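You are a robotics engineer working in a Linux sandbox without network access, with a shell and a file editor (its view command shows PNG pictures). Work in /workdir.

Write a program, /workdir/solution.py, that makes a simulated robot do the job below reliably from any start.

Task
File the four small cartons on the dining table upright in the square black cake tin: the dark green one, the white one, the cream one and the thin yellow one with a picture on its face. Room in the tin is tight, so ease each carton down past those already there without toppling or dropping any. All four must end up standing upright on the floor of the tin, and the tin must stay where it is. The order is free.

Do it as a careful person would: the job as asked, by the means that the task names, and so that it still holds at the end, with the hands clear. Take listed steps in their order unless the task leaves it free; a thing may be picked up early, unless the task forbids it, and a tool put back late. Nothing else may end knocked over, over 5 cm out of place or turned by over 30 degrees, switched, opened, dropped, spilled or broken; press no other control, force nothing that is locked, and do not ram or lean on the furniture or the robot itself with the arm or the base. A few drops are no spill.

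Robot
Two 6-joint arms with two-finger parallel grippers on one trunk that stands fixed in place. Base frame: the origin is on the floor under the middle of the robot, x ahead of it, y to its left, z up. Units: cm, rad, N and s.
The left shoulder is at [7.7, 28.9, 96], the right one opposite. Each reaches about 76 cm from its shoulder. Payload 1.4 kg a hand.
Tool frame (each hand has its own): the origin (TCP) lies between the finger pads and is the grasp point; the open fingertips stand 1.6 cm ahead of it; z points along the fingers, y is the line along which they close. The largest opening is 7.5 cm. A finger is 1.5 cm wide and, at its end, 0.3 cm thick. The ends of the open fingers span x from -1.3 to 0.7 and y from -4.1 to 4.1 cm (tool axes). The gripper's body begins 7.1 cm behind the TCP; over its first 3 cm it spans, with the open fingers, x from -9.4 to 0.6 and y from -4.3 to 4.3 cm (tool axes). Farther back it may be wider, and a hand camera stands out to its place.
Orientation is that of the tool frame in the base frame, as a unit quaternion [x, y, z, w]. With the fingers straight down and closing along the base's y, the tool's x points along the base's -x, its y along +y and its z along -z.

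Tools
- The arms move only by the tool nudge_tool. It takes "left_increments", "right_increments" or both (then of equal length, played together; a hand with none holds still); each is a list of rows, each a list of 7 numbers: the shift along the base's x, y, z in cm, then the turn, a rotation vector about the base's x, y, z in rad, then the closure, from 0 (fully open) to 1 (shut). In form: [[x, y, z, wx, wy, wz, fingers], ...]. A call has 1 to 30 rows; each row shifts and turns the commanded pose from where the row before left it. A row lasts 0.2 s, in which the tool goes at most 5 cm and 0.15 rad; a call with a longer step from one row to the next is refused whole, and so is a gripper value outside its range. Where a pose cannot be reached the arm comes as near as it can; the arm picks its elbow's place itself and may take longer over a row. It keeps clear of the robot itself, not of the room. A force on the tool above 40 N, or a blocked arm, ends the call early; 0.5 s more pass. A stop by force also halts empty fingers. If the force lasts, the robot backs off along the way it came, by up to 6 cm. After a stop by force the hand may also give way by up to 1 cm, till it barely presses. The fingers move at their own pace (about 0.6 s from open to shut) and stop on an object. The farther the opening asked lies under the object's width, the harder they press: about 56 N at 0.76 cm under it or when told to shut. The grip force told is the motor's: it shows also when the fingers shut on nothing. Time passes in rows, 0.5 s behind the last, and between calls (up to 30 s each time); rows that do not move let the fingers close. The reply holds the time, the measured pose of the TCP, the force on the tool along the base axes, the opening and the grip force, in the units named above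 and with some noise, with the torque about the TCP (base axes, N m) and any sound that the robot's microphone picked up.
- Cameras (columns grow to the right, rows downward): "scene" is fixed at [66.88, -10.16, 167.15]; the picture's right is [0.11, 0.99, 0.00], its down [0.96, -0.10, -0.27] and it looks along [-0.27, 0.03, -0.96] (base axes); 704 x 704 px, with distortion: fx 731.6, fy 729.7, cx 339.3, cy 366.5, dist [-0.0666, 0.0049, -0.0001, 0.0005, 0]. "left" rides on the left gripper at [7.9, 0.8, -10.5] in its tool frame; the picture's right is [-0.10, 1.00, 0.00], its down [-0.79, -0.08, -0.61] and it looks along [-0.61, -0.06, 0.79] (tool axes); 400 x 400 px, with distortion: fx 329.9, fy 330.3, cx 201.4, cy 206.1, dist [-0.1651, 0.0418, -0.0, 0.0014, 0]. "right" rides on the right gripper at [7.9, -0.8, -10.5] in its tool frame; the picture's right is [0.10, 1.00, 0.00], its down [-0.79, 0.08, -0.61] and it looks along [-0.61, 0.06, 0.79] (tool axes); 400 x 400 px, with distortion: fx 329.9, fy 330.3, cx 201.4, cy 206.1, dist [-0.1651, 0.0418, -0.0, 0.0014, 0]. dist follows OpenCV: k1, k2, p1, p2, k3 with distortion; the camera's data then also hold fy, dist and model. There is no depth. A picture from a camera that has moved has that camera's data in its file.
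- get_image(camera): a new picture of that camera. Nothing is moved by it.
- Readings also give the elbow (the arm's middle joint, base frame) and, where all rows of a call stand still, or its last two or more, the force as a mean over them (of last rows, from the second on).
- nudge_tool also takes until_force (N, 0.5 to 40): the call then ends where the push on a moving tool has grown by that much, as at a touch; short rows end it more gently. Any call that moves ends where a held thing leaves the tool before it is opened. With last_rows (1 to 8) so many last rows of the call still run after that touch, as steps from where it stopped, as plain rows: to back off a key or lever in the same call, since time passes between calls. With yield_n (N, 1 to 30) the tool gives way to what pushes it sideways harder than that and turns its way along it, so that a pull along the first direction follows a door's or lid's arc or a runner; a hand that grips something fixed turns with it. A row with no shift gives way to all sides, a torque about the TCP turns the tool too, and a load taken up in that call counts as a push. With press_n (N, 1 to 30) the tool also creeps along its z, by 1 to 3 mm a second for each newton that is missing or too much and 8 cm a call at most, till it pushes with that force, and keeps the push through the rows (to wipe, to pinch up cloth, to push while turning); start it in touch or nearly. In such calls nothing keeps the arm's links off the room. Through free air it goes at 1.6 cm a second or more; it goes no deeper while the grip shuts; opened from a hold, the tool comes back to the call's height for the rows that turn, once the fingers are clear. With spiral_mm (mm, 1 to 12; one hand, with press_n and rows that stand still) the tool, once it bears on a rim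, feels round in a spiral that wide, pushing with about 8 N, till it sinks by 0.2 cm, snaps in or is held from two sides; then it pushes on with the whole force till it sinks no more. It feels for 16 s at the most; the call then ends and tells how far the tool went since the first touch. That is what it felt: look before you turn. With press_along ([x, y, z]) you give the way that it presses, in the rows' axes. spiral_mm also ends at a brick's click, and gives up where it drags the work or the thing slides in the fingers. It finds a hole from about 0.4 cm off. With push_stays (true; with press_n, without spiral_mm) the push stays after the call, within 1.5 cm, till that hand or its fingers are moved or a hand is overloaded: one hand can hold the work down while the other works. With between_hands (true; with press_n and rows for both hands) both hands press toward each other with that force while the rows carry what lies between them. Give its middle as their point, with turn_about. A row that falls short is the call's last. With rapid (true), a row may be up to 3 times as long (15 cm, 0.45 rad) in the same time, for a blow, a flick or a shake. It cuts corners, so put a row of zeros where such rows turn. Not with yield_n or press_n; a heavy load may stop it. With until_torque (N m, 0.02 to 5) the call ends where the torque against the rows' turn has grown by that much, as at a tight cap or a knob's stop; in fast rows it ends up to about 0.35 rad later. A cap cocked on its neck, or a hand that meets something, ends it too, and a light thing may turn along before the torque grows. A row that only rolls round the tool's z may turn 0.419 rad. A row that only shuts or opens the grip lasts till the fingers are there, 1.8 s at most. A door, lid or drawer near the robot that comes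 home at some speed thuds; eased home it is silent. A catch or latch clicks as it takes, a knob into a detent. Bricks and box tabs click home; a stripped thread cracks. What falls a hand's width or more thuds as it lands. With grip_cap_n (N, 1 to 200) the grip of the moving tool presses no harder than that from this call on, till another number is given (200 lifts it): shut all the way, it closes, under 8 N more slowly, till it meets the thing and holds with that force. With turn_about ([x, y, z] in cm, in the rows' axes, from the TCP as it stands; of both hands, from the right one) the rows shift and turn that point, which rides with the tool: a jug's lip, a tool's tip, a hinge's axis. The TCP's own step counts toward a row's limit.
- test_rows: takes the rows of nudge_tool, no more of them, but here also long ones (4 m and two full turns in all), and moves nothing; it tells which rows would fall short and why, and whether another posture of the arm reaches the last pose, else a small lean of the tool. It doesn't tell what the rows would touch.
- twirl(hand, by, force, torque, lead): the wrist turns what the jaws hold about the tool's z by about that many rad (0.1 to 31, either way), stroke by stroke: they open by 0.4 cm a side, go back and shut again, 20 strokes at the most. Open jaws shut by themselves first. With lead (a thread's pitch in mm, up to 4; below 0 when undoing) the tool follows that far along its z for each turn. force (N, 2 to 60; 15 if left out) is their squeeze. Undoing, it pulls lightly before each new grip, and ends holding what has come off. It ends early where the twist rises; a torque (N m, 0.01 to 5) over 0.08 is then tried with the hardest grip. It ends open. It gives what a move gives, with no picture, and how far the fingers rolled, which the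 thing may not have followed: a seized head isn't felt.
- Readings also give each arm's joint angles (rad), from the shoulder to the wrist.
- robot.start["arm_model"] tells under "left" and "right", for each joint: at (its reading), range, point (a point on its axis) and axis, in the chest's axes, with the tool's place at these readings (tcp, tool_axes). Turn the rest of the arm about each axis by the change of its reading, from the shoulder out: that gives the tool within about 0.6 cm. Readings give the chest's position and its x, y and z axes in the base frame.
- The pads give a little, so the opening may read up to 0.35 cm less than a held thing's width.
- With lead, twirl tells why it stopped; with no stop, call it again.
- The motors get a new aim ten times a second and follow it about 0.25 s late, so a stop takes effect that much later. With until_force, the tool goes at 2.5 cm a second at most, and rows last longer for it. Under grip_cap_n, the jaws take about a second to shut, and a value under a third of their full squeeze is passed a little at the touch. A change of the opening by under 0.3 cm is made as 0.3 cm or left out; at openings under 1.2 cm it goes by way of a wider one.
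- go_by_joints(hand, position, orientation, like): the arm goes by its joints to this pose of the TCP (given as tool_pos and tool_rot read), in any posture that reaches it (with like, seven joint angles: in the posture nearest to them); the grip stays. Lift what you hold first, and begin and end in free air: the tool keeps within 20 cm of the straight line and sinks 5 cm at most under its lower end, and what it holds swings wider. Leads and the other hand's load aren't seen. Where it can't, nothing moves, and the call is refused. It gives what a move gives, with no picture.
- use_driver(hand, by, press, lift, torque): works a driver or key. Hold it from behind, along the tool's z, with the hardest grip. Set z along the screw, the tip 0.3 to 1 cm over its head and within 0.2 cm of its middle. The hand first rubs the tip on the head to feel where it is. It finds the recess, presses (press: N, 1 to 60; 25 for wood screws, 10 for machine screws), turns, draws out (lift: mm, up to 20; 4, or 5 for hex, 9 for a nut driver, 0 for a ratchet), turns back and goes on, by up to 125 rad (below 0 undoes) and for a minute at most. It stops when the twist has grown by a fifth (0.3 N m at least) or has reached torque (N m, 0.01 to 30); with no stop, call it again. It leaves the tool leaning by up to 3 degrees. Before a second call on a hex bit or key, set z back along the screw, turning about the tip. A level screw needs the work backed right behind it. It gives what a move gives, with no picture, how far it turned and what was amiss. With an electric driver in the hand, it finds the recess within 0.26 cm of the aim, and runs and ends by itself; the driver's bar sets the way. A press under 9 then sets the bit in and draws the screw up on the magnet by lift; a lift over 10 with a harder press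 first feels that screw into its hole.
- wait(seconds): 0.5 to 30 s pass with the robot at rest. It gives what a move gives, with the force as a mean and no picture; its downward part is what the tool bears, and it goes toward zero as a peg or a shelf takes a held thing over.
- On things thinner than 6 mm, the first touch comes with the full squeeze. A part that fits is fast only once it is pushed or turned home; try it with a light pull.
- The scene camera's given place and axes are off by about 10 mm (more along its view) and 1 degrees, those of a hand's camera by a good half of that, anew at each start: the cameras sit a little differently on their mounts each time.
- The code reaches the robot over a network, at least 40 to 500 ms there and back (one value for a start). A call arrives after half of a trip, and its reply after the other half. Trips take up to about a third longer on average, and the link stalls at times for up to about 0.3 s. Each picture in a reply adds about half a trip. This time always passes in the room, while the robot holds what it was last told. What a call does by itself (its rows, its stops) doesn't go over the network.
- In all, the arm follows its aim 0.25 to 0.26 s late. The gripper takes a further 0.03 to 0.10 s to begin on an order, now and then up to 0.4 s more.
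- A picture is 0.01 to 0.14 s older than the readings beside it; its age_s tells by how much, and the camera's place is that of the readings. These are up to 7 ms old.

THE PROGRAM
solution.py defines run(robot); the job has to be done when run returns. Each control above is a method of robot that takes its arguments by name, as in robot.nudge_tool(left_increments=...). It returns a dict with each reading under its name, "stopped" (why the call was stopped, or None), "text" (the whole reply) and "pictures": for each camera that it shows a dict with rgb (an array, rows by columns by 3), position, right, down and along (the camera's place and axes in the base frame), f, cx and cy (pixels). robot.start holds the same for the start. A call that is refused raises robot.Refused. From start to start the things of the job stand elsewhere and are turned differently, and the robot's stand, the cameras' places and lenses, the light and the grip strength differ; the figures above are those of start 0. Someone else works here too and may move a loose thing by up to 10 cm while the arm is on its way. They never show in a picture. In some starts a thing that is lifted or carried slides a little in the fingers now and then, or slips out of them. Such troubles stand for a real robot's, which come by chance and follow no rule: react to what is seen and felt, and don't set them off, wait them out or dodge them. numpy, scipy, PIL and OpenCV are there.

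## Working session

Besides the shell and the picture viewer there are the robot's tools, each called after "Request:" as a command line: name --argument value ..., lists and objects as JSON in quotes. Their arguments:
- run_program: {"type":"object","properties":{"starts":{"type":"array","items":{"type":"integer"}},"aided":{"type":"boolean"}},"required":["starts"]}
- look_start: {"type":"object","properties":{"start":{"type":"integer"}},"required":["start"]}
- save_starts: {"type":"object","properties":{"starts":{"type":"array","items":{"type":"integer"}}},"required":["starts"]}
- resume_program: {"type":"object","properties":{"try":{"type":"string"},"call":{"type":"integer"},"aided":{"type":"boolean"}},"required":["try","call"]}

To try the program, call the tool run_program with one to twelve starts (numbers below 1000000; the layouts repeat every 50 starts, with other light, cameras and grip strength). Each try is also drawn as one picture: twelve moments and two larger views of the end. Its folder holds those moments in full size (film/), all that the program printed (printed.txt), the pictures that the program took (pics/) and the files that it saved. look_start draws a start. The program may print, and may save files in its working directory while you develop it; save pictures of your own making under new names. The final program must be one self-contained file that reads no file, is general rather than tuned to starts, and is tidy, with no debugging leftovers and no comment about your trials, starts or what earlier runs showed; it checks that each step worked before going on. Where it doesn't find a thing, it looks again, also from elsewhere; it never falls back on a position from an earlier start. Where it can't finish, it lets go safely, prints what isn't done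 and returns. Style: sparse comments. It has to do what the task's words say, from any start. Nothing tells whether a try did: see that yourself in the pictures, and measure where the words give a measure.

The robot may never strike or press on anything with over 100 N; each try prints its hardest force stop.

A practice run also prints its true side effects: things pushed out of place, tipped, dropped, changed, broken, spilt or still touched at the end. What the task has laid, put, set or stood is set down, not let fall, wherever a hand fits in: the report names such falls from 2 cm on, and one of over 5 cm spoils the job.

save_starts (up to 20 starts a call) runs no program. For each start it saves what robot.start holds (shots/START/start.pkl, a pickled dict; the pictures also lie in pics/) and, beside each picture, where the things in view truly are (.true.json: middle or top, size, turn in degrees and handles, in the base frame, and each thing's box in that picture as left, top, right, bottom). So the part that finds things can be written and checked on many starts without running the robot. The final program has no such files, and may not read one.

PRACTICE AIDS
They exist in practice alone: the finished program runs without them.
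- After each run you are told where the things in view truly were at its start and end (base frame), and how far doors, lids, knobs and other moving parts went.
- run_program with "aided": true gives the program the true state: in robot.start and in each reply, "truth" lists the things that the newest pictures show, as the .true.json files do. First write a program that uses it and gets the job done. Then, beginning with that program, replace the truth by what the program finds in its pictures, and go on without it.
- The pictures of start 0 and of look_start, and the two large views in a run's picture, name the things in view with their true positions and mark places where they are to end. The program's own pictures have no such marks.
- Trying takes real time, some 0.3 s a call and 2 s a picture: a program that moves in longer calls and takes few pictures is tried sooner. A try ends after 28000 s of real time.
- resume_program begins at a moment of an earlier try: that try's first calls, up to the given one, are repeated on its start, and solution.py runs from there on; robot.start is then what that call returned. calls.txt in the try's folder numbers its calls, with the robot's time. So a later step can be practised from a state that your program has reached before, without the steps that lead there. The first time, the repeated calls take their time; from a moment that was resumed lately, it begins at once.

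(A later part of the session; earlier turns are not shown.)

```bash
cd /workdir; cat > /tmp/summ.py <<'E'
import json,pickle,sys
import numpy as np
for i in range(40):
    s=pickle.load(open(f'shots/{i}/start.pkl','rb'))
    th={}
    for c in ['scene','left','right']:
        for t in json.load(open(f'shots/{i}/pics/000_{c}.true.json'))['things']:
            k=t['name']+str(t.get('centre'))
            th.setdefault(k,(t,[]))[1].append(c[0])
    p=s['pictures']['scene']
    print(i,'cam',p['position'],p['along'],p['f'],p['rgb'].shape,'L',s['left_tool_pos'],'R',s['right_tool_pos'], s['chest position'])
    for k,(t,c) in th.items():
        if 'box of' in k or 'square' in k:
            print('    ',t['name'],t['centre'],t['size'],t['yaw'],t['tilt'],t['foot_top_z'],''.join(c))
    print('     others:',[(t['name'],t.get('centre')) for k,(t,c) in th.items() if not('box of' in k or 'tin' in k)])
E
python3 /tmp/summ.py
```

```text
0 cam [ 66.88 -10.16 167.15] [-0.2726  0.0288 -0.9617] 731.6 (704, 704, 3) L [31.56, 10.66, 97.85] R [33.64, -20.54, 97.21] [0.01, 0.01, 95.97]
     box of stock cubes [44.0, -14.7, 80.5] [7.0, 3.5, 9.0] -144.0 0 [76.0, 85.0] slr
     box of bay leaves [42.3, 4.2, 81.0] [6.0, 3.5, 10.0] -27.0 0 [76.0, 86.0] slr
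     box of dried yeast [52.8, -19.4, 80.7] [7.0, 3.0, 9.5] -60.0 0 [76.0, 85.5] slr
     box of cake candles [29.6, 4.5, 81.0] [6.0, 2.0, 10.0] -82.0 0 [76.0, 86.0] slr
     square cake tin [59.0, -3.4, 78.2] [19.0, 19.0, 4.5] 152.0 0 [76.0, 80.5] slr
     others: [('napkin', [20.9, 28.3, 76.1]), ('apple', [50.3, 40.4, 79.1]), ('apple', [61.0, 39.4, 79.2])]
1 cam [ 53.65 -12.92 173.9 ] [-0.1679 -0.0619 -0.9839] 645.4 (704, 704, 3) L [31.39, 11.86, 95.22] R [26.18, -46.48, 99.87] [-0.01, -0.0, 96.02]
     box of stock cubes [46.0, -11.0, 80.5] [7.0, 3.5, 9.0] 26.0 0 [76.0, 85.0] slr
     box of bay leaves [41.9, -3.8, 81.0] [6.0, 3.5, 10.0] 145.0 0 [76.0, 86.0] slr
     box of dried yeast [52.1, -18.5, 80.7] [7.0, 3.0, 9.5] 155.0 0 [76.0, 85.5] slr
     box of cake candles [31.9, 7.8, 81.0] [6.0, 2.0, 10.0] 0.0 0 [76.0, 86.0] slr
     square cake tin [54.1, 7.7, 78.2] [19.0, 19.0, 4.5] -144.0 0 [76.0, 80.5] slr
     others: [('napkin', [24.4, 31.8, 76.1]), ('left dining table drawer', [43.7, 30.7, 64.4]), ('apple', [53.9, 43.9, 79.1])]
2 cam [6.3840e+01 5.0000e-02 1.6839e+02] [-0.2317 -0.0436 -0.9718] 682.0 (704, 704, 3) L [30.4, 13.76, 100.88] R [31.62, -10.29, 95.09] [-0.02, 0.01, 96.01]
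     box of stock cubes [42.1, -4.7, 80.5] [7.0, 3.5, 9.0] 7.0 0 [76.0, 85.0] slr
     box of bay leaves [31.0, 2.3, 81.0] [6.0, 3.5, 10.0] 63.0 0 [76.0, 86.0] slr
     box of dried yeast [55.5, -19.0, 80.7] [7.0, 3.0, 9.5] -131.0 0 [76.0, 85.5] slr
     box of cake candles [34.0, 12.8, 81.0] [6.0, 2.0, 10.0] 70.0 0 [76.0, 86.0] slr
     square cake tin [60.5, 5.0, 78.2] [19.0, 19.0, 4.5] 116.0 0 [76.0, 80.5] slr
     others: [('napkin', [24.4, 31.8, 76.1]), ('apple', [53.9, 43.9, 79.1])]
3 cam [ 55.92 -13.86 170.83] [-0.0984  0.1605 -0.9821] 778.0 (704, 704, 3) L [30.78, 12.48, 95.04] R [30.59, -13.32, 99.68] [-0.02, 0.0, 96.01]
     box of stock cubes [46.9, -5.2, 80.5] [7.0, 3.5, 9.0] -136.0 0 [76.0, 85.0] slr
     box of bay leaves [44.1, 13.9, 81.0] [6.0, 3.5, 10.0] 28.0 0 [76.0, 86.0] slr
     box of dried yeast [54.1, -14.2, 80.7] [7.0, 3.0, 9.5] 63.0 0 [76.0, 85.5] slr
     box of cake candles [34.3, 5.3, 81.0] [6.0, 2.0, 10.0] 131.0 0 [76.0, 86.0] slr
     square cake tin [64.5, 5.4, 78.2] [19.0, 19.0, 4.5] 92.0 0 [76.0, 80.5] slr
     others: [('napkin', [24.4, 38.9, 76.1]), ('left dining table drawer', [43.7, 37.7, 64.4])]
4 cam [ 27.65 -31.46 175.74] [ 0.2135  0.3346 -0.9179] 903.0 (704, 704, 3) L [30.97, 12.24, 98.69] R [32.6, -52.33, 95.08] [-0.0, 0.0, 95.99]
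     box of stock cubes [47.3, -11.8, 80.5] [7.0, 3.5, 9.0] -143.0 0 [76.0, 85.0] slr
     box of bay leaves [42.7, -2.4, 81.0] [6.0, 3.5, 10.0] -47.0 0 [76.0, 86.0] slr
     box of dried yeast [57.6, -20.6, 80.7] [7.0, 3.0, 9.5] -69.0 0 [76.0, 85.5] slr
     box of cake candles [35.8, 14.7, 81.0] [6.0, 2.0, 10.0] 78.0 0 [76.0, 86.0] slr
     square cake tin [57.6, 6.3, 78.2] [19.0, 19.0, 4.5] 10.0 0 [76.0, 80.5] slr
     others: [('napkin', [24.4, 31.8, 76.1]), ('left dining table drawer', [43.7, 30.7, 64.4]), ('apple', [53.9, 43.9, 79.1])]
5 cam [ 20.59 -18.52 174.9 ] [ 0.2987  0.2338 -0.9253] 903.0 (704, 704, 3) L [32.86, 22.0, 95.02] R [27.76, -43.97, 96.92] [0.02, 0.01, 96.02]
     box of stock cubes [59.8, -14.6, 80.5] [7.0, 3.5, 9.0] -162.0 0 [76.0, 85.0] slr
     box of bay leaves [40.9, 2.8, 81.0] [6.0, 3.5, 10.0] -116.0 0 [76.0, 86.0] slr
     box of dried yeast [47.0, -8.3, 80.7] [7.0, 3.0, 9.5] 137.0 0 [76.0, 85.5] slr
     box of cake candles [33.5, 7.1, 81.0] [6.0, 2.0, 10.0] 31.0 0 [76.0, 86.0] slr
     square cake tin [54.9, 16.5, 78.2] [19.0, 19.0, 4.5] 21.0 0 [76.0, 80.5] slr
     others: [('napkin', [27.9, 35.3, 76.1]), ('left dining table drawer', [47.2, 34.2, 64.4]), ('apple', [57.4, 47.5, 79.1])]
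6 cam [ 20.56 -19.62 179.94] [ 0.325   0.1764 -0.9291] 903.0 (704, 704, 3) L [31.86, 10.59, 95.07] R [24.38, -48.34, 99.48] [-0.01, 0.0, 95.99]
     box of stock cubes [56.0, -15.6, 80.5] [7.0, 3.5, 9.0] 138.0 0 [76.0, 85.0] slr
     box of bay leaves [39.0, -4.4, 81.0] [6.0, 3.5, 10.0] -120.0 0 [76.0, 86.0] slr
     box of dried yeast [64.4, -23.3, 80.7] [7.0, 3.0, 9.5] -128.0 0 [76.0, 85.5] slr
     box of cake candles [38.5, 7.5, 81.0] [6.0, 2.0, 10.0] 91.0 0 [76.0, 86.0] slr
     square cake tin [68.5, -2.6, 78.2] [19.0, 19.0, 4.5] -65.0 0 [76.0, 80.5] slr
     others: [('napkin', [27.9, 28.3, 76.1]), ('left dining table drawer', [47.2, 27.1, 64.4]), ('apple', [57.4, 40.4, 79.1])]
7 cam [ 52.25  -9.59 166.67] [-0.0567  0.1522 -0.9867] 832.5 (704, 704, 3) L [35.18, 17.8, 95.05] R [30.32, -13.99, 97.22] [0.01, -0.0, 95.99]
     box of stock cubes [53.7, -5.7, 80.5] [7.0, 3.5, 9.0] -68.0 0 [76.0, 85.0] slr
     box of bay leaves [43.1, -5.2, 81.0] [6.0, 3.5, 10.0] 144.0 0 [76.0, 86.0] slr
     box of dried yeast [65.2, -13.2, 80.7] [7.0, 3.0, 9.5] 46.0 0 [76.0, 85.5] slr
     box of cake candles [35.7, 5.3, 81.0] [6.0, 2.0, 10.0] 26.0 0 [76.0, 86.0] slr
     square cake tin [58.3, 14.8, 78.2] [19.0, 19.0, 4.5] 23.0 0 [76.0, 80.5] slr
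     others: [('napkin', [31.5, 31.8, 76.1]), ('left dining table drawer', [50.7, 30.7, 64.4]), ('apple', [60.9, 43.9, 79.1])]
8 cam [ 55.65 -57.44 204.35] [-0.047   0.4284 -0.9024] 903.0 (704, 704, 3) L [30.39, 13.72, 99.86] R [26.69, -45.48, 100.8] [-0.0, 0.0, 96.0]
     box of stock cubes [49.5, -9.5, 80.5] [7.0, 3.5, 9.0] -152.0 0 [76.0, 85.0] slr
     box of bay leaves [47.7, 2.1, 81.0] [6.0, 3.5, 10.0] 124.0 0 [76.0, 86.0] slr
     box of dried yeast [69.8, -20.6, 80.7] [7.0, 3.0, 9.5] 115.0 0 [76.0, 85.5] slr
     box of cake candles [39.4, 15.9, 81.0] [6.0, 2.0, 10.0] -9.0 0 [76.0, 86.0] slr
     square cake tin [67.7, 7.8, 78.2] [19.0, 19.0, 4.5] 138.0 0 [76.0, 80.5] slr
     others: [('napkin', [27.9, 35.3, 76.1]), ('left dining table drawer', [47.2, 34.2, 64.4])]
9 cam [ -0.86 -33.78 203.16] [ 0.3382  0.287  -0.8962] 903.0 (704, 704, 3) L [34.12, 19.71, 97.78] R [34.19, -50.57, 95.2] [-0.01, -0.01, 95.99]
     box of stock cubes [45.5, -14.8, 80.5] [7.0, 3.5, 9.0] -36.0 0 [76.0, 85.0] slr
     box of bay leaves [41.7, 1.3, 81.0] [6.0, 3.5, 10.0] -171.0 0 [76.0, 86.0] slr
     box of dried yeast [57.3, -7.8, 80.7] [7.0, 3.0, 9.5] 31.0 0 [76.0, 85.5] slr
     box of cake candles [24.7, 7.0, 81.0] [6.0, 2.0, 10.0] -134.0 0 [76.0, 86.0] slr
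     square cake tin [56.9, 11.7, 78.2] [19.0, 19.0, 4.5] 135.0 0 [76.0, 80.5] slr
     others: [('napkin', [20.9, 35.3, 76.1]), ('apple', [50.3, 47.5, 79.1]), ('apple', [61.0, 46.5, 79.2])]
10 cam [ 61.77  -6.68 167.09] [-0.2119  0.046  -0.9762] 792.6 (704, 704, 3) L [30.39, 13.85, 100.82] R [33.94, -20.05, 95.04] [-0.0, 0.02, 96.01]
     box of stock cubes [45.6, -13.5, 80.5] [7.0, 3.5, 9.0] 59.0 0 [76.0, 85.0] slr
     box of bay leaves [41.7, -5.5, 81.0] [6.0, 3.5, 10.0] 17.0 0 [76.0, 86.0] slr
     box of dried yeast [62.9, -20.6, 80.7] [7.0, 3.0, 9.5] -20.0 0 [76.0, 85.5] slr
     box of cake candles [31.2, 0.9, 81.0] [6.0, 2.0, 10.0] 134.0 0 [76.0, 86.0] slr
     square cake tin [56.9, 7.2, 78.2] [19.0, 19.0, 4.5] 85.0 0 [76.0, 80.5] slr
     others: [('napkin', [27.9, 28.3, 76.1]), ('left dining table drawer', [47.2, 27.1, 64.4]), ('apple', [57.4, 40.4, 79.1])]
11 cam [ 46.11  -7.61 165.1 ] [-0.0418  0.0912 -0.995 ] 816.3 (704, 704, 3) L [29.46, 16.04, 102.18] R [29.76, -15.13, 98.29] [-0.0, 0.0, 95.99]
     box of stock cubes [58.5, -14.8, 80.5] [7.0, 3.5, 9.0] 102.0 0 [76.0, 85.0] slr
     box of bay leaves [45.6, -6.2, 81.0] [6.0, 3.5, 10.0] 141.0 0 [76.0, 86.0] slr
     box of dried yeast [65.4, -12.5, 80.7] [7.0, 3.0, 9.5] 137.0 0 [76.0, 85.5] slr
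     box of cake candles [39.8, 2.1, 81.0] [6.0, 2.0, 10.0] -24.0 0 [76.0, 86.0] slr
     square cake tin [49.9, 11.2, 78.2] [19.0, 19.0, 4.5] -39.0 0 [76.0, 80.5] slr
     others: [('napkin', [27.9, 28.3, 76.1]), ('left dining table drawer', [47.2, 27.1, 64.4]), ('apple', [57.4, 40.4, 79.1])]
12 cam [ 20.59  -6.9  166.42] [ 2.766e-01 -6.000e-04 -9.610e-01] 787.2 (704, 704, 3) L [31.7, 10.06, 95.11] R [31.84, -23.11, 99.43] [-0.02, 0.0, 96.01]
     box of stock cubes [41.9, -12.7, 80.5] [7.0, 3.5, 9.0] -9.0 0 [76.0, 85.0] slr
     box of bay leaves [37.1, 1.6, 81.0] [6.0, 3.5, 10.0] -49.0 0 [76.0, 86.0] slr
     box of dried yeast [50.3, -22.1, 80.7] [7.0, 3.0, 9.5] -10.0 0 [76.0, 85.5] slr
     box of cake candles [25.5, 0.0, 81.0] [6.0, 2.0, 10.0] -120.0 0 [76.0, 86.0] slr
     square cake tin [61.0, -5.2, 78.2] [19.0, 19.0, 4.5] -128.0 0 [76.0, 80.5] slr
     others: [('napkin', [20.9, 28.3, 76.1]), ('apple', [50.3, 40.4, 79.1]), ('apple', [61.0, 39.4, 79.2])]
13 cam [ 65.09 -50.03 157.03] [-0.2253  0.5734 -0.7877] 903.0 (704, 704, 3) L [30.84, 11.86, 95.11] R [26.4, -46.02, 97.11] [0.0, -0.01, 96.0]
     box of stock cubes [59.6, -11.4, 80.5] [7.0, 3.5, 9.0] 162.0 0 [76.0, 85.0] slr
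     box of bay leaves [35.9, -4.2, 81.0] [6.0, 3.5, 10.0] -83.0 0 [76.0, 86.0] slr
     box of dried yeast [53.0, -19.1, 80.7] [7.0, 3.0, 9.5] -86.0 0 [76.0, 85.5] slr
     box of cake candles [36.1, 17.0, 81.0] [6.0, 2.0, 10.0] 81.0 0 [76.0, 86.0] slr
     square cake tin [51.5, 6.9, 78.2] [19.0, 19.0, 4.5] 140.0 0 [76.0, 80.5] slr
     others: [('napkin', [24.4, 31.8, 76.1]), ('left dining table drawer', [43.7, 30.7, 64.4]), ('apple', [53.9, 43.9, 79.1])]
14 cam [ 32.19 -45.67 171.72] [ 0.212   0.4235 -0.8807] 903.0 (704, 704, 3) L [32.56, 7.13, 95.2] R [24.45, -48.34, 98.38] [-0.0, 0.02, 96.0]
     box of stock cubes [51.8, -17.3, 80.5] [7.0, 3.5, 9.0] -69.0 0 [76.0, 85.0] slr
     box of bay leaves [38.8, -2.9, 81.0] [6.0, 3.5, 10.0] 10.0 0 [76.0, 86.0] slr
     box of dried yeast [62.2, -28.1, 80.7] [7.0, 3.0, 9.5] 11.0 0 [76.0, 85.5] slr
     box of cake candles [36.9, 7.1, 81.0] [6.0, 2.0, 10.0] -164.0 0 [76.0, 86.0] slr
     square cake tin [62.6, 0.3, 78.2] [19.0, 19.0, 4.5] -114.0 0 [76.0, 80.5] slr
     others: [('napkin', [24.4, 31.8, 76.1]), ('left dining table drawer', [43.7, 30.7, 64.4]), ('apple', [53.9, 43.9, 79.1])]
15 cam [ 52.33   4.77 166.86] [-0.0158 -0.1274 -0.9917] 792.5 (704, 704, 3) L [25.93, 8.18, 100.58] R [31.19, -11.63, 95.11] [-0.01, 0.0, 96.01]
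     box of stock cubes [57.0, -10.6, 80.5] [7.0, 3.5, 9.0] -146.0 0 [76.0, 85.0] slr
     box of bay leaves [46.2, -6.5, 81.0] [6.0, 3.5, 10.0] 72.0 0 [76.0, 86.0] slr
     box of dried yeast [74.5, -17.8, 80.7] [7.0, 3.0, 9.5] -138.0 0 [76.0, 85.5] slr
     box of cake candles [36.6, 6.5, 81.0] [6.0, 2.0, 10.0] 119.0 0 [76.0, 86.0] slr
     square cake tin [61.2, 8.7, 78.2] [19.0, 19.0, 4.5] 33.0 0 [76.0, 80.5] slr
     others: [('napkin', [31.5, 31.8, 76.1])]
16 cam [ 18.28   2.29 160.59] [ 0.2991 -0.0013 -0.9542] 821.2 (704, 704, 3) L [34.15, 19.9, 97.47] R [35.7, -16.83, 95.35] [-0.0, 0.01, 96.01]
     box of stock cubes [42.1, -4.5, 80.5] [7.0, 3.5, 9.0] -149.0 0 [76.0, 85.0] slr
     box of bay leaves [33.9, 2.5, 81.0] [6.0, 3.5, 10.0] -47.0 0 [76.0, 86.0] slr
     box of dried yeast [61.4, -11.7, 80.7] [7.0, 3.0, 9.5] -88.0 0 [76.0, 85.5] slr
     box of cake candles [24.3, 8.6, 81.0] [6.0, 2.0, 10.0] -154.0 0 [76.0, 86.0] slr
     square cake tin [56.0, 4.2, 78.2] [19.0, 19.0, 4.5] 44.0 0 [76.0, 80.5] slr
     others: [('napkin', [20.9, 35.3, 76.1]), ('left dining table drawer', [40.1, 34.2, 64.4]), ('apple', [50.3, 47.5, 79.1]), ('apple', [61.0, 46.5, 79.2])]
17 cam [ 34.71 -19.13 173.89] [ 0.1057  0.2483 -0.9629] 749.6 (704, 704, 3) L [29.41, 15.87, 101.89] R [27.01, -45.1, 100.47] [0.01, -0.01, 96.01]
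     box of stock cubes [44.8, -8.3, 80.5] [7.0, 3.5, 9.0] -136.0 0 [76.0, 85.0] slr
     box of bay leaves [41.8, -0.8, 81.0] [6.0, 3.5, 10.0] 52.0 0 [76.0, 86.0] slr
     box of dried yeast [66.3, -19.8, 80.7] [7.0, 3.0, 9.5] 45.0 0 [76.0, 85.5] slr
     box of cake candles [30.3, 0.8, 81.0] [6.0, 2.0, 10.0] -16.0 0 [76.0, 86.0] slr
     square cake tin [48.6, 14.4, 78.2] [19.0, 19.0, 4.5] 133.0 0 [76.0, 80.5] slr
     others: [('napkin', [24.4, 31.8, 76.1]), ('left dining table drawer', [43.7, 30.7, 64.4]), ('apple', [53.9, 43.9, 79.1])]
18 cam [ 14.44 -35.77 170.85] [ 0.3705  0.3763 -0.8492] 903.0 (704, 704, 3) L [26.39, 6.61, 99.27] R [24.83, -48.07, 101.85] [0.02, -0.03, 96.01]
     box of stock cubes [52.2, -14.3, 80.5] [7.0, 3.5, 9.0] -47.0 0 [76.0, 85.0] slr
     box of bay leaves [44.7, -11.2, 81.0] [6.0, 3.5, 10.0] 57.0 0 [76.0, 86.0] slr
     box of dried yeast [69.2, -14.1, 80.7] [7.0, 3.0, 9.5] 78.0 0 [76.0, 85.5] slr
     box of cake candles [43.1, 4.8, 81.0] [6.0, 2.0, 10.0] -161.0 0 [76.0, 86.0] slr
     square cake tin [62.5, 0.6, 78.2] [19.0, 19.0, 4.5] -41.0 0 [76.0, 80.5] slr
     others: [('napkin', [27.9, 28.3, 76.1])]
19 cam [ 65.32 -24.57 197.21] [-0.2355  0.2011 -0.9509] 903.0 (704, 704, 3) L [31.87, 10.43, 95.09] R [35.1, -17.86, 95.07] [0.01, 0.0, 96.0]
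     box of stock cubes [38.0, -6.9, 80.5] [7.0, 3.5, 9.0] -125.0 0 [76.0, 85.0] slr
     box of bay leaves [29.3, 11.7, 81.0] [6.0, 3.5, 10.0] -37.0 0 [76.0, 86.0] slr
     box of dried yeast [46.7, -18.2, 80.7] [7.0, 3.0, 9.5] 129.0 0 [76.0, 85.5] slr
     box of cake candles [31.0, -3.4, 81.0] [6.0, 2.0, 10.0] 10.0 0 [76.0, 86.0] slr
     square cake tin [53.9, 4.2, 78.2] [19.0, 19.0, 4.5] 46.0 0 [76.0, 80.5] slr
     others: [('napkin', [17.3, 31.8, 76.1]), ('apple', [46.8, 43.9, 79.1]), ('apple', [57.5, 42.9, 79.2])]
20 cam [ 71.2  -21.22 163.79] [-0.3327  0.1562 -0.93  ] 792.6 (704, 704, 3) L [26.92, 5.03, 95.1] R [32.28, -22.59, 97.72] [0.01, -0.01, 95.99]
     box of stock cubes [42.8, -15.9, 80.5] [7.0, 3.5, 9.0] -49.0 0 [76.0, 85.0] slr
     box of bay leaves [36.6, -9.3, 81.0] [6.0, 3.5, 10.0] 103.0 0 [76.0, 86.0] slr
     box of dried yeast [54.7, -25.7, 80.7] [7.0, 3.0, 9.5] -17.0 0 [76.0, 85.5] slr
     box of cake candles [32.0, 11.7, 81.0] [6.0, 2.0, 10.0] -82.0 0 [76.0, 86.0] slr
     square cake tin [60.5, -5.9, 78.2] [19.0, 19.0, 4.5] 139.0 0 [76.0, 80.5] slr
     others: [('napkin', [20.9, 28.3, 76.1]), ('apple', [50.3, 40.4, 79.1])]
21 cam [ 35.15  -9.41 177.88] [ 0.0629 -0.1289 -0.9897] 643.8 (704, 704, 3) L [31.89, 9.46, 95.14] R [30.14, -55.28, 95.14] [0.0, -0.0, 95.98]
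     box of stock cubes [52.6, -18.1, 80.5] [7.0, 3.5, 9.0] -82.0 0 [76.0, 85.0] slr
     box of bay leaves [45.3, -10.1, 81.0] [6.0, 3.5, 10.0] 5.0 0 [76.0, 86.0] slr
     box of dried yeast [66.6, -26.3, 80.7] [7.0, 3.0, 9.5] -143.0 0 [76.0, 85.5] slr
     box of cake candles [38.8, 4.0, 81.0] [6.0, 2.0, 10.0] -47.0 0 [76.0, 86.0] slr
     square cake tin [62.9, 1.7, 78.2] [19.0, 19.0, 4.5] -56.0 0 [76.0, 80.5] slr
     others: [('napkin', [27.9, 28.3, 76.1]), ('apple', [57.4, 40.4, 79.1])]
22 cam [ 20.8  -27.36 208.23] [ 0.1961  0.1695 -0.9658] 903.0 (704, 704, 3) L [31.42, 11.64, 98.37] R [26.4, -46.21, 97.57] [-0.01, 0.0, 96.01]
     box of stock cubes [43.0, -10.3, 80.5] [7.0, 3.5, 9.0] -167.0 0 [76.0, 85.0] slr
     box of bay leaves [28.8, 4.2, 81.0] [6.0, 3.5, 10.0] -151.0 0 [76.0, 86.0] slr
     box of dried yeast [68.4, -13.9, 80.7] [7.0, 3.0, 9.5] 15.0 0 [76.0, 85.5] slr
     box of cake candles [36.3, 13.9, 81.0] [6.0, 2.0, 10.0] -116.0 0 [76.0, 86.0] slr
     square cake tin [57.8, 2.5, 78.2] [19.0, 19.0, 4.5] 34.0 0 [76.0, 80.5] slr
     others: [('napkin', [24.4, 31.8, 76.1]), ('left dining table drawer', [43.7, 30.7, 64.4]), ('apple', [53.9, 43.9, 79.1])]
23 cam [ 37.78 -17.52 207.82] [ 0.1707  0.1328 -0.9763] 903.0 (704, 704, 3) L [32.29, 8.2, 95.16] R [28.36, -17.51, 99.59] [0.01, 0.02, 96.0]
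     box of stock cubes [57.6, -15.1, 80.5] [7.0, 3.5, 9.0] 178.0 0 [76.0, 85.0] slr
     box of bay leaves [47.5, 4.2, 81.0] [6.0, 3.5, 10.0] -92.0 0 [76.0, 86.0] slr
     box of dried yeast [64.8, -24.7, 80.7] [7.0, 3.0, 9.5] 133.0 0 [76.0, 85.5] slr
     box of cake candles [33.9, 9.5, 81.0] [6.0, 2.0, 10.0] -128.0 0 [76.0, 86.0] slr
     square cake tin [70.6, -2.7, 78.2] [19.0, 19.0, 4.5] -71.0 0 [76.0, 80.5] slr
     others: [('napkin', [31.5, 31.8, 76.1]), ('left dining table drawer', [50.7, 30.7, 64.4])]
24 cam [ 18.12  -0.22 173.56] [ 0.1576 -0.1639 -0.9738] 652.3 (704, 704, 3) L [30.41, 13.77, 98.54] R [26.83, -45.28, 100.29] [-0.01, 0.01, 95.99]
     box of stock cubes [37.0, -9.5, 80.5] [7.0, 3.5, 9.0] -44.0 0 [76.0, 85.0] slr
     box of bay leaves [24.1, 2.6, 81.0] [6.0, 3.5, 10.0] -28.0 0 [76.0, 86.0] slr
     box of dried yeast [58.9, -9.0, 80.7] [7.0, 3.0, 9.5] -134.0 0 [76.0, 85.5] slr
     box of cake candles [27.6, 9.6, 81.0] [6.0, 2.0, 10.0] 36.0 0 [76.0, 86.0] slr
     square cake tin [54.0, 6.7, 78.2] [19.0, 19.0, 4.5] -127.0 0 [76.0, 80.5] slr
     others: [('napkin', [17.3, 31.8, 76.1]), ('left dining table drawer', [36.6, 30.7, 64.4]), ('apple', [46.8, 43.9, 79.1])]
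25 cam [ 45.22  -9.06 165.68] [ 0.0801  0.1553 -0.9846] 865.9 (704, 704, 3) L [36.04, 16.58, 95.14] R [36.14, -15.75, 95.08] [0.0, 0.02, 96.0]
     box of stock cubes [52.4, -1.3, 80.5] [7.0, 3.5, 9.0] -53.0 0 [76.0, 85.0] slr
     box of bay leaves [41.0, 0.8, 81.0] [6.0, 3.5, 10.0] 25.0 0 [76.0, 86.0] slr
     box of dried yeast [62.5, -19.9, 80.7] [7.0, 3.0, 9.5] 16.0 0 [76.0, 85.5] slr
     box of cake candles [38.5, 8.1, 81.0] [6.0, 2.0, 10.0] -169.0 0 [76.0, 86.0] slr
     square cake tin [62.2, 10.5, 78.2] [19.0, 19.0, 4.5] -60.0 0 [76.0, 80.5] slr
     others: [('napkin', [27.9, 35.3, 76.1]), ('left dining table drawer', [47.2, 34.2, 64.4]), ('apple', [57.4, 47.5, 79.1])]
26 cam [ 23.51  -0.38 178.58] [ 0.1635 -0.1029 -0.9812] 657.4 (704, 704, 3) L [35.86, 25.96, 95.02] R [35.1, -48.68, 94.81] [-0.0, 0.01, 95.99]
     box of stock cubes [49.8, -7.6, 80.5] [7.0, 3.5, 9.0] -125.0 0 [76.0, 85.0] slr
     box of bay leaves [37.8, 3.6, 81.0] [6.0, 3.5, 10.0] -33.0 0 [76.0, 86.0] slr
     box of dried yeast [57.2, -14.6, 80.7] [7.0, 3.0, 9.5] 48.0 0 [76.0, 85.5] slr
     box of cake candles [38.3, 16.5, 81.0] [6.0, 2.0, 10.0] -122.0 0 [76.0, 86.0] slr
     square cake tin [59.1, 15.4, 78.2] [19.0, 19.0, 4.5] -125.0 0 [76.0, 80.5] slr
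     others: [('napkin', [27.9, 35.3, 76.1]), ('apple', [57.4, 47.5, 79.1]), ('apple', [68.1, 46.5, 79.2])]
27 cam [ 26.49   7.07 161.25] [ 0.2768 -0.1488 -0.9493] 823.5 (704, 704, 3) L [35.61, 17.18, 95.08] R [36.23, -15.45, 95.05] [-0.0, -0.01, 96.0]
     box of stock cubes [51.8, -10.1, 80.5] [7.0, 3.5, 9.0] -89.0 0 [76.0, 85.0] slr
     box of bay leaves [42.6, -3.6, 81.0] [6.0, 3.5, 10.0] -161.0 0 [76.0, 86.0] slr
     box of dried yeast [69.9, -23.3, 80.7] [7.0, 3.0, 9.5] 54.0 0 [76.0, 85.5] slr
     box of cake candles [31.1, 7.9, 81.0] [6.0, 2.0, 10.0] 139.0 0 [76.0, 86.0] slr
     square cake tin [62.4, 4.9, 78.2] [19.0, 19.0, 4.5] -122.0 0 [76.0, 80.5] slr
     others: [('napkin', [31.5, 31.8, 76.1]), ('left dining table drawer', [50.7, 30.7, 64.4]), ('apple', [60.9, 43.9, 79.1])]
28 cam [ 38.26 -40.59 168.29] [-0.006   0.4057 -0.914 ] 903.0 (704, 704, 3) L [31.24, 11.51, 95.11] R [25.58, -47.27, 97.33] [-0.0, -0.01, 96.01]
     box of stock cubes [44.8, -14.1, 80.5] [7.0, 3.5, 9.0] 79.0 0 [76.0, 85.0] slr
     box of bay leaves [35.6, -4.6, 81.0] [6.0, 3.5, 10.0] -168.0 0 [76.0, 86.0] slr
     box of dried yeast [53.7, -25.8, 80.7] [7.0, 3.0, 9.5] 45.0 0 [76.0, 85.5] slr
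     box of cake candles [25.3, 3.1, 81.0] [6.0, 2.0, 10.0] 55.0 0 [76.0, 86.0] slr
     square cake tin [47.0, 8.6, 78.2] [19.0, 19.0, 4.5] 69.0 0 [76.0, 80.5] slr
     others: [('napkin', [20.9, 28.3, 76.1]), ('left dining table drawer', [40.1, 27.1, 64.4]), ('apple', [50.3, 40.4, 79.1]), ('apple', [61.0, 39.4, 79.2])]
29 cam [ 52.06 -11.22 178.93] [-0.0559 -0.0433 -0.9975] 651.5 (704, 704, 3) L [30.41, 14.11, 102.14] R [31.24, -54.29, 95.25] [-0.0, -0.0, 95.99]
     box of stock cubes [56.6, -14.5, 80.5] [7.0, 3.5, 9.0] 84.0 0 [76.0, 85.0] slr
     box of bay leaves [48.9, -7.2, 81.0] [6.0, 3.5, 10.0] 29.0 0 [76.0, 86.0] slr
     box of dried yeast [54.0, -32.0, 80.7] [7.0, 3.0, 9.5] 118.0 0 [76.0, 85.5] slr
     box of cake candles [47.3, 15.3, 81.0] [6.0, 2.0, 10.0] 117.0 0 [76.0, 86.0] slr
     others: [('napkin', [62.9, -59.8, 76.1])]
30 cam [ 51.23 -22.07 165.61] [-0.0824  0.1572 -0.9841] 786.4 (704, 704, 3) L [26.48, 7.09, 100.97] R [33.61, -20.5, 95.06] [-0.01, -0.0, 95.99]
     box of stock cubes [45.6, -13.2, 80.5] [7.0, 3.5, 9.0] 23.0 0 [76.0, 85.0] slr
     box of bay leaves [31.7, 3.0, 81.0] [6.0, 3.5, 10.0] 19.0 0 [76.0, 86.0] slr
     box of dried yeast [65.3, -22.0, 80.7] [7.0, 3.0, 9.5] 85.0 0 [76.0, 85.5] slr
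     box of cake candles [40.4, 11.4, 81.0] [6.0, 2.0, 10.0] 170.0 0 [76.0, 86.0] slr
     square cake tin [58.3, 0.6, 78.2] [19.0, 19.0, 4.5] -27.0 0 [76.0, 80.5] slr
     others: [('napkin', [24.4, 31.8, 76.1])]
31 cam [ 72.02  -0.91 205.94] [-0.2036 -0.019  -0.9789] 896.7 (704, 704, 3) L [29.73, 15.23, 97.52] R [32.16, -8.49, 95.1] [0.0, -0.0, 96.02]
     box of stock cubes [41.0, 2.5, 80.5] [7.0, 3.5, 9.0] 125.0 0 [76.0, 85.0] slr
     box of bay leaves [43.4, 14.1, 81.0] [6.0, 3.5, 10.0] 33.0 0 [76.0, 86.0] slr
     box of dried yeast [61.4, -18.4, 80.7] [7.0, 3.0, 9.5] -33.0 0 [76.0, 85.5] slr
     box of cake candles [29.3, 7.6, 81.0] [6.0, 2.0, 10.0] -53.0 0 [76.0, 86.0] slr
     square cake tin [65.0, 6.7, 78.2] [19.0, 19.0, 4.5] 14.0 0 [76.0, 80.5] slr
     others: [('napkin', [27.9, 35.3, 76.1]), ('left dining table drawer', [47.2, 34.2, 64.4])]
32 cam [ 34.99   1.37 166.18] [ 0.1673 -0.0971 -0.9811] 903.0 (704, 704, 3) L [29.4, 16.12, 99.58] R [36.08, -15.88, 95.08] [0.01, 0.01, 96.01]
     box of stock cubes [51.8, -10.0, 80.5] [7.0, 3.5, 9.0] 163.0 0 [76.0, 85.0] slr
     box of bay leaves [38.8, 11.0, 81.0] [6.0, 3.5, 10.0] 33.0 0 [76.0, 86.0] slr
     box of dried yeast [68.0, -11.9, 80.7] [7.0, 3.0, 9.5] 67.0 0 [76.0, 85.5] slr
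     box of cake candles [34.5, 3.5, 81.0] [6.0, 2.0, 10.0] 25.0 0 [76.0, 86.0] slr
     square cake tin [61.2, 2.7, 78.2] [19.0, 19.0, 4.5] 43.0 0 [76.0, 80.5] slr
     others: [('napkin', [24.4, 31.8, 76.1]), ('apple', [53.9, 43.9, 79.1])]
33 cam [ 43.83   6.99 172.49] [ 0.0028 -0.1433 -0.9897] 676.7 (704, 704, 3) L [26.45, 7.2, 101.47] R [30.06, -14.66, 98.6] [0.01, 0.0, 96.01]
     box of stock cubes [40.3, -7.5, 80.5] [7.0, 3.5, 9.0] -117.0 0 [76.0, 85.0] slr
     box of bay leaves [40.6, 4.0, 81.0] [6.0, 3.5, 10.0] 4.0 0 [76.0, 86.0] slr
     box of dried yeast [61.7, -22.8, 80.7] [7.0, 3.0, 9.5] -169.0 0 [76.0, 85.5] slr
     box of cake candles [47.2, 10.9, 81.0] [6.0, 2.0, 10.0] -6.0 0 [76.0, 86.0] slr
     square cake tin [67.8, -2.9, 78.2] [19.0, 19.0, 4.5] -121.0 0 [76.0, 80.5] slr
     others: [('napkin', [27.9, 28.3, 76.1])]
34 cam [ 40.22 -11.72 178.34] [-0.0354  0.1067 -0.9937] 737.2 (704, 704, 3) L [25.07, 10.54, 102.15] R [24.97, -47.79, 97.09] [-0.03, 0.0, 96.0]
     box of stock cubes [46.7, -10.1, 80.5] [7.0, 3.5, 9.0] 145.0 0 [76.0, 85.0] slr
     box of bay leaves [32.9, -6.3, 81.0] [6.0, 3.5, 10.0] 139.0 0 [76.0, 86.0] slr
     box of dried yeast [62.2, -19.0, 80.7] [7.0, 3.0, 9.5] -82.0 0 [76.0, 85.5] slr
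     box of cake candles [27.9, 7.5, 81.0] [6.0, 2.0, 10.0] -34.0 0 [76.0, 86.0] slr
     square cake tin [56.6, 2.4, 78.2] [19.0, 19.0, 4.5] 52.0 0 [76.0, 80.5] slr
     others: [('napkin', [20.9, 28.3, 76.1]), ('left dining table drawer', [40.1, 27.1, 64.4]), ('apple', [50.3, 40.4, 79.1])]
35 cam [ 57.59  -7.26 164.95] [-0.0344  0.0856 -0.9957] 783.5 (704, 704, 3) L [35.44, 17.53, 95.09] R [36.09, -16.06, 95.08] [0.0, -0.0, 95.99]
     box of stock cubes [67.0, -10.7, 80.5] [7.0, 3.5, 9.0] 129.0 0 [76.0, 85.0] slr
     box of bay leaves [45.5, 3.0, 81.0] [6.0, 3.5, 10.0] -30.0 0 [76.0, 86.0] slr
     box of dried yeast [66.2, -22.3, 80.7] [7.0, 3.0, 9.5] -15.0 0 [76.0, 85.5] slr
     box of cake candles [37.4, 8.3, 81.0] [6.0, 2.0, 10.0] -19.0 0 [76.0, 86.0] slr
     square cake tin [60.4, 10.5, 78.2] [19.0, 19.0, 4.5] -124.0 0 [76.0, 80.5] slr
     others: [('napkin', [31.5, 31.8, 76.1]), ('left dining table drawer', [50.7, 30.7, 64.4]), ('apple', [60.9, 43.9, 79.1])]
36 cam [ 45.02  -1.92 164.57] [ 0.0327 -0.0286 -0.9991] 789.4 (704, 704, 3) L [30.09, 14.1, 100.33] R [35.39, -17.17, 95.03] [-0.0, -0.0, 96.01]
     box of stock cubes [50.1, -7.5, 80.5] [7.0, 3.5, 9.0] 128.0 0 [76.0, 85.0] slr
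     box of bay leaves [42.2, -2.2, 81.0] [6.0, 3.5, 10.0] -43.0 0 [76.0, 86.0] slr
     box of dried yeast [63.1, -23.6, 80.7] [7.0, 3.0, 9.5] 31.0 0 [76.0, 85.5] slr
     box of cake candles [37.8, 9.8, 81.0] [6.0, 2.0, 10.0] -27.0 0 [76.0, 86.0] slr
     square cake tin [58.0, 5.9, 78.2] [19.0, 19.0, 4.5] -147.0 0 [76.0, 80.5] slr
     others: [('napkin', [27.9, 28.3, 76.1]), ('left dining table drawer', [47.2, 27.1, 64.4]), ('apple', [57.4, 40.4, 79.1])]
37 cam [ 51.02 -33.16 173.49] [-0.0692  0.2844 -0.9562] 871.3 (704, 704, 3) L [31.52, 11.04, 95.07] R [31.59, -53.42, 95.09] [-0.01, 0.02, 96.01]
     box of stock cubes [48.4, -13.9, 80.5] [7.0, 3.5, 9.0] -120.0 0 [76.0, 85.0] slr
     box of bay leaves [41.4, -3.4, 81.0] [6.0, 3.5, 10.0] 118.0 0 [76.0, 86.0] slr
     box of dried yeast [69.9, -26.7, 80.7] [7.0, 3.0, 9.5] 117.0 0 [76.0, 85.5] slr
     box of cake candles [37.2, 4.7, 81.0] [6.0, 2.0, 10.0] -12.0 0 [76.0, 86.0] slr
     square cake tin [56.4, 6.8, 78.2] [19.0, 19.0, 4.5] -148.0 0 [76.0, 80.5] slr
     others: [('napkin', [27.9, 28.3, 76.1]), ('apple', [57.4, 40.4, 79.1])]
38 cam [ 39.24 -36.86 173.88] [ 0.043   0.423  -0.9051] 903.0 (704, 704, 3) L [29.34, 15.8, 98.43] R [34.28, -50.42, 95.18] [-0.01, 0.0, 95.99]
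     box of stock cubes [48.9, -15.1, 80.5] [7.0, 3.5, 9.0] 176.0 0 [76.0, 85.0] slr
     box of bay leaves [34.4, -1.8, 81.0] [6.0, 3.5, 10.0] 129.0 0 [76.0, 86.0] slr
     box of dried yeast [59.2, -11.1, 80.7] [7.0, 3.0, 9.5] 15.0 0 [76.0, 85.5] slr
     box of cake candles [40.2, 17.2, 81.0] [6.0, 2.0, 10.0] -103.0 0 [76.0, 86.0] slr
     square cake tin [56.6, 11.6, 78.2] [19.0, 19.0, 4.5] -130.0 0 [76.0, 80.5] slr
     others: [('napkin', [24.4, 31.8, 76.1]), ('left dining table drawer', [43.7, 30.7, 64.4]), ('apple', [53.9, 43.9, 79.1])]
39 cam [ 23.88 -25.66 200.34] [ 0.2046  0.2151 -0.9549] 903.0 (704, 704, 3) L [32.28, 8.92, 95.04] R [34.8, -18.33, 95.05] [-0.01, -0.0, 96.0]
     box of stock cubes [46.7, -5.7, 80.5] [7.0, 3.5, 9.0] 143.0 0 [76.0, 85.0] slr
     box of bay leaves [34.6, -2.6, 81.0] [6.0, 3.5, 10.0] 81.0 0 [76.0, 86.0] slr
     box of dried yeast [54.0, -21.3, 80.7] [7.0, 3.0, 9.5] -86.0 0 [76.0, 85.5] slr
     box of cake candles [27.2, 7.0, 81.0] [6.0, 2.0, 10.0] 60.0 0 [76.0, 86.0] slr
     square cake tin [63.3, 2.1, 78.2] [19.0, 19.0, 4.5] 157.0 0 [76.0, 80.5] slr
     others: [('napkin', [20.9, 35.3, 76.1]), ('left dining table drawer', [40.1, 34.2, 64.4])]
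```

```bash
cd /workdir; mkdir -p view; cat > /tmp/mont.py <<'E'
import pickle,cv2,numpy as np
for g in range(4):
    ims=[]
    for i in range(g*10,g*10+10):
        s=pickle.load(open(f'shots/{i}/start.pkl','rb'))
        im=cv2.resize(s['pictures']['scene']['rgb'],(480,480),interpolation=cv2.INTER_AREA).copy()
        cv2.putText(im,str(i),(5,25),0,0.9,(255,0,0),2)
        ims.append(im)
    ims+= [np.zeros_like(ims[0])]*2
    M=np.vstack([np.hstack(ims[r*4:r*4+4]) for r in range(3)])
    cv2.imwrite(f'view/m{g}.png',M[:,:,::-1])
E
python3 /tmp/mont.py
```

```text
(no output)
```

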